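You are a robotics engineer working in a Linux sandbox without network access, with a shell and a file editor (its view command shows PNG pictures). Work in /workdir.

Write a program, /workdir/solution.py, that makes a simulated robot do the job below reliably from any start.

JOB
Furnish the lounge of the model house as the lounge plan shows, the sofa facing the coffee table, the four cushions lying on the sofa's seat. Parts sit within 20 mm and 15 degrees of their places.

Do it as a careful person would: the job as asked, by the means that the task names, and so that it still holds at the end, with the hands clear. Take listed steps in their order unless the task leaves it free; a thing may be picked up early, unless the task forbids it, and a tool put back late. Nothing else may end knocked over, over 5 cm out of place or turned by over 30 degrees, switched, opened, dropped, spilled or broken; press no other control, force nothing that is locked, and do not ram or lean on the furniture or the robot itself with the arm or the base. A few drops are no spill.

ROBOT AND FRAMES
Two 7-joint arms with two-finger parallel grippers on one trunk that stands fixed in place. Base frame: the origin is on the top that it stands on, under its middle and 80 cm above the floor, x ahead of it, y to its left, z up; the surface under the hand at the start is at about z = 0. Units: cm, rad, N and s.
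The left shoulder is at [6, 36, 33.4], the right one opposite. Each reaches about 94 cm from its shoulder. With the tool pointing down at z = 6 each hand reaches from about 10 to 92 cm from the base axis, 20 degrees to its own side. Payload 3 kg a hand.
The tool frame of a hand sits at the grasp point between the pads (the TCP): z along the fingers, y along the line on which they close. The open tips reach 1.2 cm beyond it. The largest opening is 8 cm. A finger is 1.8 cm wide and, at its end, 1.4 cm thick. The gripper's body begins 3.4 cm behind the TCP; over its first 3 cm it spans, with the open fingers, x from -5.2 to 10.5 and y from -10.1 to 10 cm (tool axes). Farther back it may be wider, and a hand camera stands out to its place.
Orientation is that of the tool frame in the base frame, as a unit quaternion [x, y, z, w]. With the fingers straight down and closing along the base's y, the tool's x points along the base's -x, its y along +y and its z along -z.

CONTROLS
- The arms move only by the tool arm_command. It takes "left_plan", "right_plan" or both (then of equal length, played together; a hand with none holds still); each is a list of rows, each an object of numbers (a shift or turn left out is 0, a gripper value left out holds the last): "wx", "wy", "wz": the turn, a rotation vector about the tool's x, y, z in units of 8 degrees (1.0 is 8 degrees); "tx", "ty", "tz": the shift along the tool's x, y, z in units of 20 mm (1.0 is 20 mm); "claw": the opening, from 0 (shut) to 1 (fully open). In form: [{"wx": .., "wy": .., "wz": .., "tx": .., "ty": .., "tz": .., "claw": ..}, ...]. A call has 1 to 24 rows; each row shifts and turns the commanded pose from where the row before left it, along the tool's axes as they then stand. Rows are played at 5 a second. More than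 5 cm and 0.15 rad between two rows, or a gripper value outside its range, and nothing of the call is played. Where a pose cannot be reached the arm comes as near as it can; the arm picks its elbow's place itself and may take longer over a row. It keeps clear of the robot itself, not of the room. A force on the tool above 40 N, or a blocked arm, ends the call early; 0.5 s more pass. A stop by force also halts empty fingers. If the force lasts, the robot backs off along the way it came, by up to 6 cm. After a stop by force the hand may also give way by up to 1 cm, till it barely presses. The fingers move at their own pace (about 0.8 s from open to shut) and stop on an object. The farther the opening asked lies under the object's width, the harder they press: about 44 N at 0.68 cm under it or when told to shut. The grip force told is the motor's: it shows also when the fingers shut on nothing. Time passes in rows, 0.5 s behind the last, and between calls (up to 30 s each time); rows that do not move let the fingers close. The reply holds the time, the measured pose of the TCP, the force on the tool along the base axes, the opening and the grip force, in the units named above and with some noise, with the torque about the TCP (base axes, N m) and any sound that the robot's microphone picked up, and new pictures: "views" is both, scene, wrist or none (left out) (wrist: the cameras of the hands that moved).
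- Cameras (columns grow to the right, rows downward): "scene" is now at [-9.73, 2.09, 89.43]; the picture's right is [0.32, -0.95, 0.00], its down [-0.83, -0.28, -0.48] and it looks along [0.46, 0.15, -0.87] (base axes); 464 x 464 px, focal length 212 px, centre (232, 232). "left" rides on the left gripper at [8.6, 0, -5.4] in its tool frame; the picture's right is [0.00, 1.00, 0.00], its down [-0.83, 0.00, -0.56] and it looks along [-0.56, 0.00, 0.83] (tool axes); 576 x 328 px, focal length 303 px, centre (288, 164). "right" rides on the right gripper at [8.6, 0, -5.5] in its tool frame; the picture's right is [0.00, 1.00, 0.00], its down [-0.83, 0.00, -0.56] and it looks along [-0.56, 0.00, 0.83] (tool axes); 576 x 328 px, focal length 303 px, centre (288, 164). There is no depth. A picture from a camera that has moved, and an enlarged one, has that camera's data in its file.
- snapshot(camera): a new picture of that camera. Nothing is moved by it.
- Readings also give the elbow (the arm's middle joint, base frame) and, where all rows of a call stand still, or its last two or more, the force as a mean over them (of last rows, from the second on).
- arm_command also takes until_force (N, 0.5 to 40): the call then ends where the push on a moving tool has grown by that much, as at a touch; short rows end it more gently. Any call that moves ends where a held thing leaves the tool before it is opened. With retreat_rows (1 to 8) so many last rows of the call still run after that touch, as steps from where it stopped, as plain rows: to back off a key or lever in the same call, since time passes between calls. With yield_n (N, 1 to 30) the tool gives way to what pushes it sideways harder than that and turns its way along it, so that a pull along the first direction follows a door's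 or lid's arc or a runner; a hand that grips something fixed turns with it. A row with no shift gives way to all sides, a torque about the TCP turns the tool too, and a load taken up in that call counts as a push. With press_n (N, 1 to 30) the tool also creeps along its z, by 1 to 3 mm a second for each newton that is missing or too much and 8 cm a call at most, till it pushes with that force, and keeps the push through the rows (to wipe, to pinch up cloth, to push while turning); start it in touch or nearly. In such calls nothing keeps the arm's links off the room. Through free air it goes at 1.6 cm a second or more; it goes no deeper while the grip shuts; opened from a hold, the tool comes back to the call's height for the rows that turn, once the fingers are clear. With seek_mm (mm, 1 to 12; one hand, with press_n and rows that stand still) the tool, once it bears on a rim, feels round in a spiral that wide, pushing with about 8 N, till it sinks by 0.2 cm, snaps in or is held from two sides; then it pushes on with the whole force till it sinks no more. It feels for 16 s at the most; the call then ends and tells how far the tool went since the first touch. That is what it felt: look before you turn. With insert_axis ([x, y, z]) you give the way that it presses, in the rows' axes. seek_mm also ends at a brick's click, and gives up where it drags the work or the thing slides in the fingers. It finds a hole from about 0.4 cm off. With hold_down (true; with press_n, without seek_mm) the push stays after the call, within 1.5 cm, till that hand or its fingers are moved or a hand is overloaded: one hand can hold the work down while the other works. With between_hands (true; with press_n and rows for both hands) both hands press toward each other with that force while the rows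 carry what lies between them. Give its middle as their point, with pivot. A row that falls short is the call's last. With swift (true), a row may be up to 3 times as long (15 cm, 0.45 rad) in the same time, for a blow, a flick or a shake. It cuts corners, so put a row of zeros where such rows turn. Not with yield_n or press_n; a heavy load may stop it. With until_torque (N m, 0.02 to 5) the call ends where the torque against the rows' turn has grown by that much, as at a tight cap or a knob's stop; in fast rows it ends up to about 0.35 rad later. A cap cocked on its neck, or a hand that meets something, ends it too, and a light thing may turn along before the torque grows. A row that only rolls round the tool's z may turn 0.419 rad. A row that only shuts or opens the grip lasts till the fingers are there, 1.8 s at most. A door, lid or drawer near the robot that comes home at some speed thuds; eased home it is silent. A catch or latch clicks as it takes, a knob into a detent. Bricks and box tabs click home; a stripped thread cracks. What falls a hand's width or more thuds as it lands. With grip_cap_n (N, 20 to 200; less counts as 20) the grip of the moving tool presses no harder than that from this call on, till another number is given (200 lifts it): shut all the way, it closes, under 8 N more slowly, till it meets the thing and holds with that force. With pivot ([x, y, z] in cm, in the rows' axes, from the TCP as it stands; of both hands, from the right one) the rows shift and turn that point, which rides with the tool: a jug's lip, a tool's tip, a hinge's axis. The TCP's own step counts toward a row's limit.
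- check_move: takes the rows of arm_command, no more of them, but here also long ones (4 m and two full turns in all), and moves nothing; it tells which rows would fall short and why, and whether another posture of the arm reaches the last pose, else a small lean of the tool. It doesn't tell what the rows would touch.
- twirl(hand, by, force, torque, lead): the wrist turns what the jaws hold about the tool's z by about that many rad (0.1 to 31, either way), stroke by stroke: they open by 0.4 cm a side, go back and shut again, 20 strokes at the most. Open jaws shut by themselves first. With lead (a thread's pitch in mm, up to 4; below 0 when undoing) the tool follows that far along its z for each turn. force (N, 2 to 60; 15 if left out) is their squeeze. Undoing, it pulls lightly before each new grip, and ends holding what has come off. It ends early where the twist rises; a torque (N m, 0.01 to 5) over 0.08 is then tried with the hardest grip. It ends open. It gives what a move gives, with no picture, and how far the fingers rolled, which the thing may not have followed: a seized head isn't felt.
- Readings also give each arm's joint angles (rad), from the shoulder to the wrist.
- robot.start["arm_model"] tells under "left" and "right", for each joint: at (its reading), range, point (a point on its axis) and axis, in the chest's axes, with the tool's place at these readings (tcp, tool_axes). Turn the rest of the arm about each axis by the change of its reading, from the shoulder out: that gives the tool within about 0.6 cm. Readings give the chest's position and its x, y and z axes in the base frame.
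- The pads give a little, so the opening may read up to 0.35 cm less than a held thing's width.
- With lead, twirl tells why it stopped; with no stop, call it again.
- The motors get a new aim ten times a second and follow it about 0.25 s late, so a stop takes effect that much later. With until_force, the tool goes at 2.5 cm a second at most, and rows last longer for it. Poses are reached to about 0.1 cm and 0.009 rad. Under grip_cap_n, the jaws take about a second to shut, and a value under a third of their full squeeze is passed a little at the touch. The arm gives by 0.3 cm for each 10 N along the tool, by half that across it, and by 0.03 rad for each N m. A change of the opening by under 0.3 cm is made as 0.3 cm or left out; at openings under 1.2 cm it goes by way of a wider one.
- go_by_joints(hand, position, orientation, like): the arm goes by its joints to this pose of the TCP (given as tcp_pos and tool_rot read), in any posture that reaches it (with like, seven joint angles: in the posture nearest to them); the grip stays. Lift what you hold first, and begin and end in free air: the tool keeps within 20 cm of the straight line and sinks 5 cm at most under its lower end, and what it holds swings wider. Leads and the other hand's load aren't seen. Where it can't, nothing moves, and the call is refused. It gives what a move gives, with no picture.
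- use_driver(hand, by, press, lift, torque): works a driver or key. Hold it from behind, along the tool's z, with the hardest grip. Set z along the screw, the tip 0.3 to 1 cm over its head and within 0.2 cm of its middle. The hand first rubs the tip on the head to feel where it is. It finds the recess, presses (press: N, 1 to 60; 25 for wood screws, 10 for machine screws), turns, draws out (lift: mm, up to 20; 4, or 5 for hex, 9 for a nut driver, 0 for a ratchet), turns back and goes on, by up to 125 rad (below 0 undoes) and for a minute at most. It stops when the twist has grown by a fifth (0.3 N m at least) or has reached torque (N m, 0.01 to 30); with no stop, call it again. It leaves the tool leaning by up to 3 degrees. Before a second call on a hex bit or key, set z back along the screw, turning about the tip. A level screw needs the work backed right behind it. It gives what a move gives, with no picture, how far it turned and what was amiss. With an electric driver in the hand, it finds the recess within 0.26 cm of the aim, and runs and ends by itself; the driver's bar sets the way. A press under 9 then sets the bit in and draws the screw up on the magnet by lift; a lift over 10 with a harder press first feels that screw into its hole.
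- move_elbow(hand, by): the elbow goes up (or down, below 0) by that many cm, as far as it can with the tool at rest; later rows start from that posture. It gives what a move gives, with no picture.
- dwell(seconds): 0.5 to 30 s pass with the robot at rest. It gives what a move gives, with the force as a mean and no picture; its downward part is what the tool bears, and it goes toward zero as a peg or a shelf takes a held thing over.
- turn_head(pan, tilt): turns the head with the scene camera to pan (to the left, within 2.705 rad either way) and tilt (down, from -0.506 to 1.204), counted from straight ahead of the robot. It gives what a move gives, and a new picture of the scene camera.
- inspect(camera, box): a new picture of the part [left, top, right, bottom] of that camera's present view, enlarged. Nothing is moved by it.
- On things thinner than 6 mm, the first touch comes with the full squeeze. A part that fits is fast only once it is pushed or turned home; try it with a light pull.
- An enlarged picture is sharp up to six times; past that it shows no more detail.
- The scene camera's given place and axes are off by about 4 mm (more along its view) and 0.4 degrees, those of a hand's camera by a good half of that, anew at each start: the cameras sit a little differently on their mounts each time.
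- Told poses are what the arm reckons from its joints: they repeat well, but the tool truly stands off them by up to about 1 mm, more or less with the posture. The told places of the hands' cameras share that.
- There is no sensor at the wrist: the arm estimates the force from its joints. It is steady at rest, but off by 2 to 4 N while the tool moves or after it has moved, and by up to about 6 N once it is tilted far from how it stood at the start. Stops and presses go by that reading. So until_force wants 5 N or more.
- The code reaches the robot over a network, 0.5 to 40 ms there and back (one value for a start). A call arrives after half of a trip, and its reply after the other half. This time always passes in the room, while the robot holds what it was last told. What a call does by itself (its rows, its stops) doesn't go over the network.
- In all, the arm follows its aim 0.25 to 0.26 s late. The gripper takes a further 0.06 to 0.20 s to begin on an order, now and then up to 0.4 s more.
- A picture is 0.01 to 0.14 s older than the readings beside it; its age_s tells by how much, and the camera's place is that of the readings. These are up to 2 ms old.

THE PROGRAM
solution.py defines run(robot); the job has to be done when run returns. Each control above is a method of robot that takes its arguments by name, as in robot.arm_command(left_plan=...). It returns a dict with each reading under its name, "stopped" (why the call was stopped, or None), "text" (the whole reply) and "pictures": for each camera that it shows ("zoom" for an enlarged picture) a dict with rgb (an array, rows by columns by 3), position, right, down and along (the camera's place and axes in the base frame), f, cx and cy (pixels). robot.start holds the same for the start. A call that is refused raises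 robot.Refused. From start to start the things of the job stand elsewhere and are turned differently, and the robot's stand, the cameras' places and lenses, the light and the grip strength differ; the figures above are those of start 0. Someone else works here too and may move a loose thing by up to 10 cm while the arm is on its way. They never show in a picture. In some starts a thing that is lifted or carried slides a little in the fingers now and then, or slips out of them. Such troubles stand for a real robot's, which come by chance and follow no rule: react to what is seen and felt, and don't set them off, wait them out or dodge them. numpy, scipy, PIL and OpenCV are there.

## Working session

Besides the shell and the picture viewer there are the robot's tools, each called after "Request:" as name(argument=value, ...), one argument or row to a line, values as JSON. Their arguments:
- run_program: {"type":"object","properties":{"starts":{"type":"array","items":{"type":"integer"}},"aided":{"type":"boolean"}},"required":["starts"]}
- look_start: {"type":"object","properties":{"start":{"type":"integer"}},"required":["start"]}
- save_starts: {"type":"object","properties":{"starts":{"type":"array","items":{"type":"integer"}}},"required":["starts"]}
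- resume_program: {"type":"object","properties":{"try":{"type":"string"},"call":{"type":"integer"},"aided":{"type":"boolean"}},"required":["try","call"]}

Start 0 reads:
clock: 0.0
left_tcp_pos: [44.05, 37.48, 38.95]
left_tool_rot: [0.0, 1.0, 0.0, 0.0]
left_contact_force: [0.0, 0.0, 0.0]
left_moment: [0.0, 0.0, 0.0]
left_gripper_width: 8.0
left_grasp_force: 0.0
left_joint angles: [-0.012, -0.557, -0.023, 2.464, -0.012, 1.232, -0.028]
left_elbow: [-3.7, 36.1, 64.59]
right_tcp_pos: [65.88, -8.4, 29.77]
right_tool_rot: [0.0, 1.0, 0.0, 0.0]
right_contact_force: [0.0, 0.0, 0.0]
right_moment: [0.0, 0.0, 0.0]
right_gripper_width: 8.0
right_grasp_force: 0.0
right_joint angles: [0.351, 0.368, 0.094, 1.66, -0.038, 1.117, 0.456]
right_elbow: [23.61, -28.71, 59.9]
chest position: [0.01, -0.0, 33.4]
chest axes: [[1.0, 0.0, 0.0], [0.0, 1.0, 0.0], [0.0, 0.0, 1.0]]
head pan, tilt: [0.323, 1.065]
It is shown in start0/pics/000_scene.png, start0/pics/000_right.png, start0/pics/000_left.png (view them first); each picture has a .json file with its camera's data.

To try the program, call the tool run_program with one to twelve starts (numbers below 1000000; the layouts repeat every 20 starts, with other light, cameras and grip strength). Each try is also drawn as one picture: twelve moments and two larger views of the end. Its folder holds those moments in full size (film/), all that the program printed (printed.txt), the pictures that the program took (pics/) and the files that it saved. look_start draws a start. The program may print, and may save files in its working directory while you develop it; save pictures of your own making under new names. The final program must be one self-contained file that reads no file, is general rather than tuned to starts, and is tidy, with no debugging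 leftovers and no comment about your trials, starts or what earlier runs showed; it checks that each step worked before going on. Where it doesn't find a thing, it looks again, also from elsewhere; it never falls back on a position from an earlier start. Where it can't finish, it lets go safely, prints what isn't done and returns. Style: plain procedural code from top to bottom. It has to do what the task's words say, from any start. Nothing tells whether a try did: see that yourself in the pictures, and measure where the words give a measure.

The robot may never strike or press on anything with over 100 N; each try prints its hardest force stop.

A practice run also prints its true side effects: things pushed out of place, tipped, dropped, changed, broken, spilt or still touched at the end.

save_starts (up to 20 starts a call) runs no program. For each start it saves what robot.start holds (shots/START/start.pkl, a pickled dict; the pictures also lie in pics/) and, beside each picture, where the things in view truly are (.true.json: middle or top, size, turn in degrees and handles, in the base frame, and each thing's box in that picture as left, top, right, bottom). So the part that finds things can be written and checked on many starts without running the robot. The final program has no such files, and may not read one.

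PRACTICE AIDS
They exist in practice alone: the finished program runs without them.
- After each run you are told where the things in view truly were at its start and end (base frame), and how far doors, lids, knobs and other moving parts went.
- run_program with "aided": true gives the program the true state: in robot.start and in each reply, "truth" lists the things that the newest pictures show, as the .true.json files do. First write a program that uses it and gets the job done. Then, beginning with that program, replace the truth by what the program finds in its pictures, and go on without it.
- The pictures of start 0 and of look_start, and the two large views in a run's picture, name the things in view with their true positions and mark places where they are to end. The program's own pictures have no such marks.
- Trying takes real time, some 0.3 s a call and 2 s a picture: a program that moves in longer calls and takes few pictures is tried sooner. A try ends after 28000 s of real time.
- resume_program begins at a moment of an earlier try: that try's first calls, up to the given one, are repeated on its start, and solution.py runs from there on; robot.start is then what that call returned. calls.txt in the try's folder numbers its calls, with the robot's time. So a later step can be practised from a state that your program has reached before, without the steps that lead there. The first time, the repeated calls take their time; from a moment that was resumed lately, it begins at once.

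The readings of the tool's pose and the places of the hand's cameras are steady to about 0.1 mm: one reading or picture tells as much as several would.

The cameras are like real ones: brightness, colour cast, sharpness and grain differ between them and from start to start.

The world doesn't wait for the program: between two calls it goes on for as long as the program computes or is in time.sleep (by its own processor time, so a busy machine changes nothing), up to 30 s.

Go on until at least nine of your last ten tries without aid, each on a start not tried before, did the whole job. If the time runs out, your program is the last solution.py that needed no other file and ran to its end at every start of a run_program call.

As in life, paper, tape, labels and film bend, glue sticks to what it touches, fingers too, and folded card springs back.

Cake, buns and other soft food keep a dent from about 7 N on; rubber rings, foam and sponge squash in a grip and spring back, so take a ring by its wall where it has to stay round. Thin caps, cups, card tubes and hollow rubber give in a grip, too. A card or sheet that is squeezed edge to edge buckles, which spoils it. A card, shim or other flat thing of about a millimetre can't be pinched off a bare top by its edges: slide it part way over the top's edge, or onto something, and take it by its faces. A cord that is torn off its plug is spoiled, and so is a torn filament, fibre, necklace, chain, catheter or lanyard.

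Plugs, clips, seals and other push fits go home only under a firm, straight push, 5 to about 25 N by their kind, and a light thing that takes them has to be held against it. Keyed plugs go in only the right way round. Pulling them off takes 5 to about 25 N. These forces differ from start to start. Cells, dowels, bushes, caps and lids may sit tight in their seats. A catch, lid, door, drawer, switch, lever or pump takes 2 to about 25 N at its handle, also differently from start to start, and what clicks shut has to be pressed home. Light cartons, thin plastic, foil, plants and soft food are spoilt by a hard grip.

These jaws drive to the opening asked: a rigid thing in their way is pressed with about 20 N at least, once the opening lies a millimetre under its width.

```bash
cd /workdir; ls -laR . | head -50; cat start0/pics/*.json; nproc; free -g; python3 -V; pip list 2>/dev/null
```

```text
.:
total 16
drwxr-xr-x  4 agent agent 4096 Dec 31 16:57 .
drwxr-xr-x 22 root  root  4096 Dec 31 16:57 ..
drwxr-xr-x  2 agent agent 4096 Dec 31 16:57 pics
drwxr-xr-x  3 agent agent 4096 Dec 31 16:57 start0

./pics:
total 8
drwxr-xr-x 2 agent agent 4096 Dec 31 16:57 .
drwxr-xr-x 4 agent agent 4096 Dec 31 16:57 ..

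./start0:
total 12
drwxr-xr-x 3 agent agent 4096 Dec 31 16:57 .
drwxr-xr-x 4 agent agent 4096 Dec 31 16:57 ..
drwxr-xr-x 2 agent agent 4096 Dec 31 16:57 pics

./start0/pics:
total 956
drwxr-xr-x 2 agent agent   4096 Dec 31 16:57 .
drwxr-xr-x 3 agent agent   4096 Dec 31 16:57 ..
-rw-r--r-- 1 agent agent    193 Jan  1  1970 000_left.json
-rw-r--r-- 1 agent agent 311637 Jan  1  1970 000_left.png
-rw-r--r-- 1 agent agent    194 Jan  1  1970 000_right.json
-rw-r--r-- 1 agent agent 269397 Jan  1  1970 000_right.png
-rw-r--r-- 1 agent agent    193 Jan  1  1970 000_scene.json
-rw-r--r-- 1 agent agent 368862 Jan  1  1970 000_scene.png
{"position": [35.46, 37.46, 44.4], "right": [-0.0007, 1.0, -0.0006], "down": [0.8274, 0.0009, 0.5616], "along": [0.5616, -0.0001, -0.8274], "f": 302.8, "cx": 288.0, "cy": 164.0, "age_s": 0.024}{"position": [57.32, -8.29, 35.27], "right": [-0.0008, 1.0, -0.0011], "down": [0.8278, 0.0013, 0.5609], "along": [0.5609, -0.0005, -0.8278], "f": 302.8, "cx": 288.0, "cy": 164.0, "age_s": 0.024}{"position": [-9.73, 2.09, 89.43], "right": [0.317, -0.9484, 0.0], "down": [-0.8294, -0.2772, -0.4849], "along": [0.4599, 0.1537, -0.8746], "f": 211.9, "cx": 232.0, "cy": 232.0, "age_s": 0.021}2
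               total        used        free      shared  buff/cache   available
Mem:               3           0           3           0           0           3
Swap:              0           0           0
Python 3.13.15
```

View /workdir/start0/pics/000_scene.png

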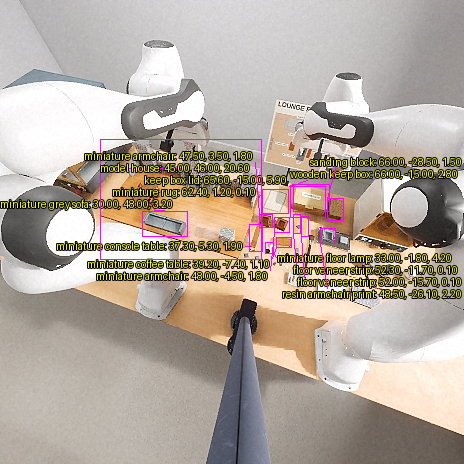

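View /workdir/start0/pics/000_right.png

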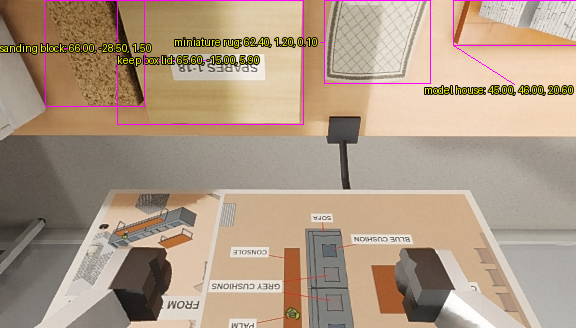

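View /workdir/start0/pics/000_left.png

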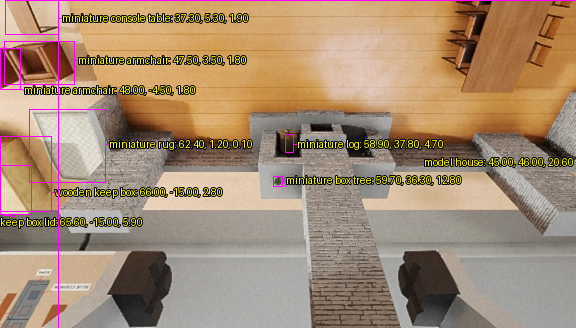

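Request:
save_starts(
  starts=[0,1,2,3,4,5,6,7,8,9,10,11,12,13,14,15,16,17,18,19],
)

```text
shots/0: start.pkl, pics/000_scene.true.json, pics/000_right.true.json, pics/000_left.true.json
shots/1: start.pkl, pics/000_scene.true.json, pics/000_right.true.json, pics/000_left.true.json
shots/2: start.pkl, pics/000_scene.true.json, pics/000_right.true.json, pics/000_left.true.json
shots/3: start.pkl, pics/000_scene.true.json, pics/000_right.true.json, pics/000_left.true.json
shots/4: start.pkl, pics/000_scene.true.json, pics/000_right.true.json, pics/000_left.true.json
shots/5: start.pkl, pics/000_scene.true.json, pics/000_right.true.json, pics/000_left.true.json
shots/6: start.pkl, pics/000_scene.true.json, pics/000_right.true.json, pics/000_left.true.json
shots/7: start.pkl, pics/000_scene.true.json, pics/000_right.true.json, pics/000_left.true.json
shots/8: start.pkl, pics/000_scene.true.json, pics/000_right.true.json, pics/000_left.true.json
shots/9: start.pkl, pics/000_scene.true.json, pics/000_right.true.json, pics/000_left.true.json
shots/10: start.pkl, pics/000_scene.true.json, pics/000_right.true.json, pics/000_left.true.json
shots/11: start.pkl, pics/000_scene.true.json, pics/000_right.true.json, pics/000_left.true.json
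shots/12: start.pkl, pics/000_scene.true.json, pics/000_right.true.json, pics/000_left.true.json
shots/13: start.pkl, pics/000_scene.true.json, pics/000_right.true.json, pics/000_left.true.json
shots/14: start.pkl, pics/000_scene.true.json, pics/000_right.true.json, pics/000_left.true.json
shots/15: start.pkl, pics/000_scene.true.json, pics/000_right.true.json, pics/000_left.true.json
shots/16: start.pkl, pics/000_scene.true.json, pics/000_right.true.json, pics/000_left.true.json
shots/17: start.pkl, pics/000_scene.true.json, pics/000_right.true.json, pics/000_left.true.json
shots/18: start.pkl, pics/000_scene.true.json, pics/000_right.true.json, pics/000_left.true.json
shots/19: start.pkl, pics/000_scene.true.json, pics/000_right.true.json, pics/000_left.true.json
```

Request:
look_start(
  start=1,
)

```text
clock: 0.0
left_tcp_pos: [52.59, 10.07, 37.04]
left_tool_rot: [0.0, 1.0, 0.0, 0.0]
left_contact_force: [0.0, 0.0, 0.0]
left_moment: [0.0, 0.0, 0.0]
left_gripper_width: 8.0
left_grasp_force: 0.0
left_joint angles: [0.377, -0.072, 0.129, 2.051, 0.01, 1.161, 0.501]
left_elbow: [11.11, 32.81, 65.49]
right_tcp_pos: [49.46, -40.93, 37.45]
right_tool_rot: [0.0, 1.0, 0.0, 0.0]
right_contact_force: [0.0, 0.0, 0.0]
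right_moment: [0.0, 0.0, 0.0]
right_gripper_width: 8.0
right_grasp_force: 0.1
right_joint angles: [-0.115, -0.365, 0.002, 2.346, 0.0, 1.161, -0.113]
right_elbow: [2.49, -35.61, 65.89]
chest position: [-0.03, 0.02, 33.39]
chest axes: [[1.0, 0.0, 0.0], [0.0, 1.0, 0.0], [0.0, 0.0, 1.0]]
head pan, tilt: [-0.014, 1.038]
pictures: runs/002_start1/pics/000_scene.png, runs/002_start1/pics/000_right.png, runs/002_start1/pics/000_left.png
```

```bash
cd /workdir; ls -R shots/0; cat shots/0/pics/*.true.json; echo; python3 -c "
import pickle
s=pickle.load(open('shots/0/start.pkl','rb'))
for k,v in s.items():
    if k=='pictures':
        for c,p in v.items(): print(c,{a:(b if a!='rgb' else b.shape) for a,b in p.items()})
    else: print(k,repr(v))
"; python3 -c "
import cv2,scipy,numpy,PIL;print(cv2.__version__,scipy.__version__,numpy.__version__,PIL.__version__)
import matplotlib"
```

```text
shots/0:
pics
start.pkl

shots/0/pics:
000_left.json
000_left.png
000_left.true.json
000_right.json
000_right.png
000_right.true.json
000_scene.json
000_scene.png
000_scene.true.json
{"time_s": 0.0, "things": [{"name": "miniature grey sofa", "centre": [30.0, 48.0, 3.2], "size": [5.8, 19.4, 3.9], "yaw": 0.0, "tilt": 0, "foot_top_z": [1.2, 5.2]}, {"name": "miniature console table", "centre": [37.3, 5.3, 1.9], "size": [2.4, 12.4, 3.7], "yaw": -90.0, "tilt": 0, "foot_top_z": [0.0, 3.7], "box": [5, 0, 58, 34]}, {"name": "miniature floor lamp", "centre": [33.0, -1.8, 4.2], "size": [2.2, 2.2, 8.3], "yaw": -157.0, "tilt": 0, "foot_top_z": [0.0, 8.3]}, {"name": "miniature coffee table", "centre": [39.2, -7.4, 1.1], "size": [3.8, 6.8, 2.1], "yaw": 11.0, "tilt": 0, "foot_top_z": [0.0, 2.1]}, {"name": "keep box lid", "centre": [65.6, -15.0, 5.9], "handles": [[58.8, -15.0, 5.9]], "moves": "turns", "axis":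 [0.0, 1.0, 0.0], "pivot": [72.1, -15.0, 5.5], "now": -0.0, "shut_open": [0.0, 105.0], "box": [0, 165, 31, 214]}, {"name": "wooden keep box", "centre": [66.0, -15.0, 2.8], "size": [16.0, 12.0, 5.5], "yaw": -90.0, "tilt": 0, "foot_top_z": [0.0, 5.5], "box": [0, 136, 51, 211]}, {"name": "miniature box tree", "centre": [59.7, 36.3, 12.8], "size": [1.1, 1.1, 1.2], "yaw": -90.0, "tilt": 0, "foot_top_z": [12.2, 13.4], "box": [273, 176, 282, 186]}, {"name": "miniature rug", "centre": [62.4, 1.2, 0.1], "corners": [[69.3, 5.8, 0.1], [55.4, 6.7, 0.1], [55.3, -3.2, 0.1], [69.2, -4.0, 0.1]], "top_z": 0.3, "own_corners": [[55.4, 6.7, 0.1], [55.3, -3.2, 0.1], [69.2, -4.0, 0.1], [69.3, 5.8, 0.1]], "lies_open": 1.0, "box": [29, 109, 105, 182]}, {"name": "floor veneer strip", "centre": [52.3, -11.7, 0.1], "size": [11.0, 2.1, 0.2], "yaw": 4.0, "tilt": 0, "foot_top_z": [0.0, 0.2]}, {"name": "miniature armchair", "centre": [48.0, -4.5, 1.8], "size": [4.6, 5.4, 3.6], "yaw": -10.0, "tilt": 0, "foot_top_z": [0.0, 3.6], "box": [0, 48, 20, 89]}, {"name": "floor veneer strip", "centre": [52.0, -15.7, 0.1], "size": [11.0, 2.1, 0.2], "yaw": 2.0, "tilt": 0, "foot_top_z": [0.0, 0.2]}, {"name": "model house", "centre": [45.0, 46.0, 20.6], "size": [72.0, 40.0, 41.2], "yaw": -90.0, "tilt": 0, "foot_top_z": [0.0, 41.2], "box": [58, 0, 576, 328]}, {"name": "sanding block", "centre": [66.0, -28.5, 1.5], "size": [11.0, 6.2, 3.0], "yaw": 0.0, "tilt": 0, "foot_top_z": [0.0, 3.0]}, {"name": "miniature armchair", "centre": [47.5, 3.5, 1.8], "size": [4.6, 5.4, 3.6], "yaw": 5.0, "tilt": 0, "foot_top_z": [0.0, 3.6], "box": [4, 41, 74, 84]}, {"name": "resin armchair print", "centre": [48.5, -26.1, 2.2], "size": [4.6, 5.4, 3.6], "yaw": 0.0, "tilt": 0, "foot_top_z": [0.4, 4.0]}, {"name": "miniature log", "centre": [58.9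, 37.8, 4.7], "size": [1.4, 2.6, 1.0], "yaw": -90.0, "tilt": 0, "foot_top_z": [4.1, 5.2], "box": [285, 134, 293, 152]}]}{"time_s": 0.0, "things": [{"name": "miniature grey sofa", "centre": [30.0, 48.0, 3.2], "size": [5.8, 19.4, 3.9], "yaw": 0.0, "tilt": 0, "foot_top_z": [1.2, 5.2]}, {"name": "miniature console table", "centre": [37.3, 5.3, 1.9], "size": [2.4, 12.4, 3.7], "yaw": -90.0, "tilt": 0, "foot_top_z": [0.0, 3.7]}, {"name": "miniature floor lamp", "centre": [33.0, -1.8, 4.2], "size": [2.2, 2.2, 8.3], "yaw": -157.0, "tilt": 0, "foot_top_z": [0.0, 8.3]}, {"name": "miniature coffee table", "centre": [39.2, -7.4, 1.1], "size": [3.8, 6.8, 2.1], "yaw": 11.0, "tilt": 0, "foot_top_z": [0.0, 2.1]}, {"name": "keep box lid", "centre": [65.6, -15.0, 5.9], "handles": [[58.8, -15.0, 5.9]], "moves": "turns", "axis": [0.0, 1.0, 0.0], "pivot": [72.1, -15.0, 5.5], "now": -0.0, "shut_open": [0.0, 105.0], "box": [117, 0, 303, 124]}, {"name": "wooden keep box", "centre": [66.0, -15.0, 2.8], "size": [16.0, 12.0, 5.5], "yaw": -90.0, "tilt": 0, "foot_top_z": [0.0, 5.5]}, {"name": "miniature box tree", "centre": [59.7, 36.3, 12.8], "size": [1.1, 1.1, 1.2], "yaw": -90.0, "tilt": 0, "foot_top_z": [12.2, 13.4]}, {"name": "miniature rug", "centre": [62.4, 1.2, 0.1], "corners": [[69.3, 5.8, 0.1], [55.4, 6.7, 0.1], [55.3, -3.2, 0.1], [69.2, -4.0, 0.1]], "top_z": 0.3, "own_corners": [[55.4, 6.7, 0.1], [55.3, -3.2, 0.1], [69.2, -4.0, 0.1], [69.3, 5.8, 0.1]], "lies_open": 1.0, "box": [324, 0, 430, 83]}, {"name": "floor veneer strip", "centre": [52.3, -11.7, 0.1], "size": [11.0, 2.1, 0.2], "yaw": 4.0, "tilt": 0, "foot_top_z": [0.0, 0.2]}, {"name": "miniature armchair", "centre": [48.0, -4.5, 1.8], "size": [4.6, 5.4, 3.6], "yaw": -10.0, "tilt": 0, "foot_top_z": [0.0, 3.6]}, {"name": "floor veneer strip",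 "centre": [52.0, -15.7, 0.1], "size": [11.0, 2.1, 0.2], "yaw": 2.0, "tilt": 0, "foot_top_z": [0.0, 0.2]}, {"name": "model house", "centre": [45.0, 46.0, 20.6], "size": [72.0, 40.0, 41.2], "yaw": -90.0, "tilt": 0, "foot_top_z": [0.0, 41.2], "box": [453, 0, 576, 45]}, {"name": "sanding block", "centre": [66.0, -28.5, 1.5], "size": [11.0, 6.2, 3.0], "yaw": 0.0, "tilt": 0, "foot_top_z": [0.0, 3.0], "box": [45, 0, 144, 106]}, {"name": "miniature armchair", "centre": [47.5, 3.5, 1.8], "size": [4.6, 5.4, 3.6], "yaw": 5.0, "tilt": 0, "foot_top_z": [0.0, 3.6]}, {"name": "resin armchair print", "centre": [48.5, -26.1, 2.2], "size": [4.6, 5.4, 3.6], "yaw": 0.0, "tilt": 0, "foot_top_z": [0.4, 4.0]}, {"name": "miniature log", "centre": [58.9, 37.8, 4.7], "size": [1.4, 2.6, 1.0], "yaw": -90.0, "tilt": 0, "foot_top_z": [4.1, 5.2]}]}{"time_s": 0.0, "things": [{"name": "miniature grey sofa", "centre": [30.0, 48.0, 3.2], "size": [5.8, 19.4, 3.9], "yaw": 0.0, "tilt": 0, "foot_top_z": [1.2, 5.2], "box": [142, 211, 187, 236]}, {"name": "miniature console table", "centre": [37.3, 5.3, 1.9], "size": [2.4, 12.4, 3.7], "yaw": -90.0, "tilt": 0, "foot_top_z": [0.0, 3.7], "box": [249, 224, 262, 251]}, {"name": "miniature floor lamp", "centre": [33.0, -1.8, 4.2], "size": [2.2, 2.2, 8.3], "yaw": -157.0, "tilt": 0, "foot_top_z": [0.0, 8.3], "box": [265, 242, 273, 253]}, {"name": "miniature coffee table", "centre": [39.2, -7.4, 1.1], "size": [3.8, 6.8, 2.1], "yaw": 11.0, "tilt": 0, "foot_top_z": [0.0, 2.1], "box": [276, 237, 291, 247]}, {"name": "keep box lid", "centre": [65.6, -15.0, 5.9], "handles": [[58.8, -15.0, 5.9]], "moves": "turns", "axis": [0.0, 1.0, 0.0], "pivot": [72.1, -15.0, 5.5], "now": -0.0, "shut_open": [0.0, 105.0], "box": [293, 184, 329, 211]}, {"name": "wooden keep box", "centre": [66.0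, -15.0, 2.8], "size": [16.0, 12.0, 5.5], "yaw": -90.0, "tilt": 0, "foot_top_z": [0.0, 5.5], "box": [290, 186, 325, 217]}, {"name": "miniature box tree", "centre": [59.7, 36.3, 12.8], "size": [1.1, 1.1, 1.2], "yaw": -90.0, "tilt": 0, "foot_top_z": [12.2, 13.4]}, {"name": "miniature rug", "centre": [62.4, 1.2, 0.1], "corners": [[69.3, 5.8, 0.1], [55.4, 6.7, 0.1], [55.3, -3.2, 0.1], [69.2, -4.0, 0.1]], "top_z": 0.3, "own_corners": [[55.4, 6.7, 0.1], [55.3, -3.2, 0.1], [69.2, -4.0, 0.1], [69.3, 5.8, 0.1]], "lies_open": 1.0, "box": [262, 189, 288, 213]}, {"name": "floor veneer strip", "centre": [52.3, -11.7, 0.1], "size": [11.0, 2.1, 0.2], "yaw": 4.0, "tilt": 0, "foot_top_z": [0.0, 0.2], "box": [293, 214, 300, 233]}, {"name": "miniature armchair", "centre": [48.0, -4.5, 1.8], "size": [4.6, 5.4, 3.6], "yaw": -10.0, "tilt": 0, "foot_top_z": [0.0, 3.6], "box": [274, 217, 289, 232]}, {"name": "floor veneer strip", "centre": [52.0, -15.7, 0.1], "size": [11.0, 2.1, 0.2], "yaw": 2.0, "tilt": 0, "foot_top_z": [0.0, 0.2], "box": [301, 216, 308, 236]}, {"name": "model house", "centre": [45.0, 46.0, 20.6], "size": [72.0, 40.0, 41.2], "yaw": -90.0, "tilt": 0, "foot_top_z": [0.0, 41.2], "box": [100, 139, 261, 259]}, {"name": "sanding block", "centre": [66.0, -28.5, 1.5], "size": [11.0, 6.2, 3.0], "yaw": 0.0, "tilt": 0, "foot_top_z": [0.0, 3.0], "box": [327, 198, 343, 220]}, {"name": "miniature armchair", "centre": [47.5, 3.5, 1.8], "size": [4.6, 5.4, 3.6], "yaw": 5.0, "tilt": 0, "foot_top_z": [0.0, 3.6], "box": [259, 214, 272, 227]}, {"name": "resin armchair print", "centre": [48.5, -26.1, 2.2], "size": [4.6, 5.4, 3.6], "yaw": 0.0, "tilt": 0, "foot_top_z": [0.4, 4.0], "box": [320, 228, 335, 243]}, {"name": "miniature log", "centre": [58.9, 37.8, 4.7], "size": [1.4, 2.6, 1.0], "yaw": -90.0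, "tilt": 0, "foot_top_z": [4.1, 5.2]}]}
stopped None
text 'clock: 0.0\nleft_tcp_pos: [44.05, 37.48, 38.95]\nleft_tool_rot: [0.0, 1.0, 0.0, 0.0]\nleft_contact_force: [0.0, 0.0, 0.0]\nleft_moment: [0.0, 0.0, 0.0]\nleft_gripper_width: 8.0\nleft_grasp_force: 0.0\nleft_joint angles: [-0.012, -0.557, -0.023, 2.464, -0.012, 1.232, -0.028]\nleft_elbow: [-3.7, 36.1, 64.59]\nright_tcp_pos: [65.88, -8.4, 29.77]\nright_tool_rot: [0.0, 1.0, 0.0, 0.0]\nright_contact_force: [0.0, 0.0, 0.0]\nright_moment: [0.0, 0.0, 0.0]\nright_gripper_width: 8.0\nright_grasp_force: 0.0\nright_joint angles: [0.351, 0.368, 0.094, 1.66, -0.038, 1.117, 0.456]\nright_elbow: [23.61, -28.71, 59.9]\nchest position: [0.01, -0.0, 33.4]\nchest axes: [[1.0, 0.0, 0.0], [0.0, 1.0, 0.0], [0.0, 0.0, 1.0]]\nhead pan, tilt: [0.323, 1.065]'
clock 0.0
left_tcp_pos [44.05, 37.48, 38.95]
left_tool_rot [0.0, 1.0, 0.0, 0.0]
left_contact_force [0.0, 0.0, 0.0]
left_moment [0.0, 0.0, 0.0]
left_gripper_width 8.0
left_grasp_force 0.0
left_joint angles [-0.012, -0.557, -0.023, 2.464, -0.012, 1.232, -0.028]
left_elbow [-3.7, 36.1, 64.59]
right_tcp_pos [65.88, -8.4, 29.77]
right_tool_rot [0.0, 1.0, 0.0, 0.0]
right_contact_force [0.0, 0.0, 0.0]
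right_moment [0.0, 0.0, 0.0]
right_gripper_width 8.0
right_grasp_force 0.0
right_joint angles [0.351, 0.368, 0.094, 1.66, -0.038, 1.117, 0.456]
right_elbow [23.61, -28.71, 59.9]
chest position [0.01, -0.0, 33.4]
chest axes [[1.0, 0.0, 0.0], [0.0, 1.0, 0.0], [0.0, 0.0, 1.0]]
head pan, tilt [0.323, 1.065]
scene {'position': array([-9.73,  2.09, 89.43]), 'right': array([ 0.317 , -0.9484,  0.    ]), 'down': array([-0.8294, -0.2772, -0.4849]), 'along': array([ 0.4599,  0.1537, -0.8746]), 'f': 211.9, 'cx': 232.0, 'cy': 232.0, 'age_s': 0.021, 'rgb': (464, 464, 3)}
right {'position': array([57.32, -8.29, 35.27]), 'right': array([-8.0e-04,  1.0e+00, -1.1e-03]), 'down': array([0.8278, 0.0013, 0.5609]), 'along': array([ 5.609e-01, -5.000e-04, -8.278e-01]), 'f': 302.8, 'cx': 288.0, 'cy': 164.0, 'age_s': 0.024, 'rgb': (328, 576, 3)}
left {'position': array([35.46, 37.46, 44.4 ]), 'right': array([-7.e-04,  1.e+00, -6.e-04]), 'down': array([0.8274, 0.0009, 0.5616]), 'along': array([ 5.616e-01, -1.000e-04, -8.274e-01]), 'f': 302.8, 'cx': 288.0, 'cy': 164.0, 'age_s': 0.024, 'rgb': (328, 576, 3)}
arm_model {'left': {'at': [-0.01292, -0.55676, -0.02269, 2.46528, -0.01257, 1.2329, -0.02758], 'range': [[-2.86234, 2.86234], [-1.72788, 1.72788], [-2.86234, 2.86234], [0.10472, 3.03687], [-2.86234, 2.86234], [-0.57596, 3.12414], [-3.64774, 2.07694]], 'point': [[6.0, 36.0, 0.0], [6.0, 36.0, 0.0], [-10.7, 35.79, 26.83], [-3.7, 36.06, 31.19], [35.25, 37.25, 26.25], [35.25, 37.25, 26.25], [44.05, 37.5, 15.55]], 'axis': [[0.0, 0.0, -1.0], [-0.0128, 0.9999, 0.0], [0.5283, 0.0068, -0.849], [-0.032, 0.9994, -0.0119], [-0.9431, -0.0263, 0.3314], [-0.0279, 0.9996, -0.0001], [-0.0002, 0.0001, 1.0]], 'slides': [False, False, False, False, False, False, False], 'tcp': [44.05, 37.49, 5.55], 'tool_axes': [[-1.0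, -0.0002, -0.0002], [-0.0002, 1.0, -0.0001], [0.0002, -0.0001, -1.0]]}, 'right': {'at': [0.35099, 0.36792, 0.09407, 1.65928, -0.03787, 1.11684, 0.45518], 'range': [[-2.86234, 2.86234], [-1.72788, 1.72788], [-2.86234, 2.86234], [0.10472, 3.03687], [-2.86234, 2.86234], [-0.57596, 3.12414], [-3.64774, 2.07694]], 'point': [[6.0, -36.0, 0.0], [6.0, -36.0, 0.0], [16.67, -32.09, 29.49], [23.6, -28.73, 26.53], [57.98, -12.24, 17.08], [57.98, -12.24, 17.08], [65.87, -8.38, 6.37]], 'axis': [[0.0, 0.0, 1.0], [-0.3438, 0.9391, 0.0], [0.3378, 0.1237, 0.9331], [-0.4246, 0.9047, 0.0338], [0.8069, 0.3951, -0.4392], [-0.4399, 0.8981, -0.0003], [-0.0006, -0.0006, -1.0]], 'slides': [False, False, False, False, False, False, False], 'tcp': [65.87, -8.39, -3.63], 'tool_axes': [[-1.0, -0.0002, 0.0006], [-0.0002, 1.0, -0.0006], [-0.0006, -0.0006, -1.0]]}}
4.12.0 1.16.1 2.3.5 12.3.0Traceback (most recent call last):
  File "<string>", line 3, in <module>
    import matplotlib
ModuleNotFoundError: No module named 'matplotlib'
```

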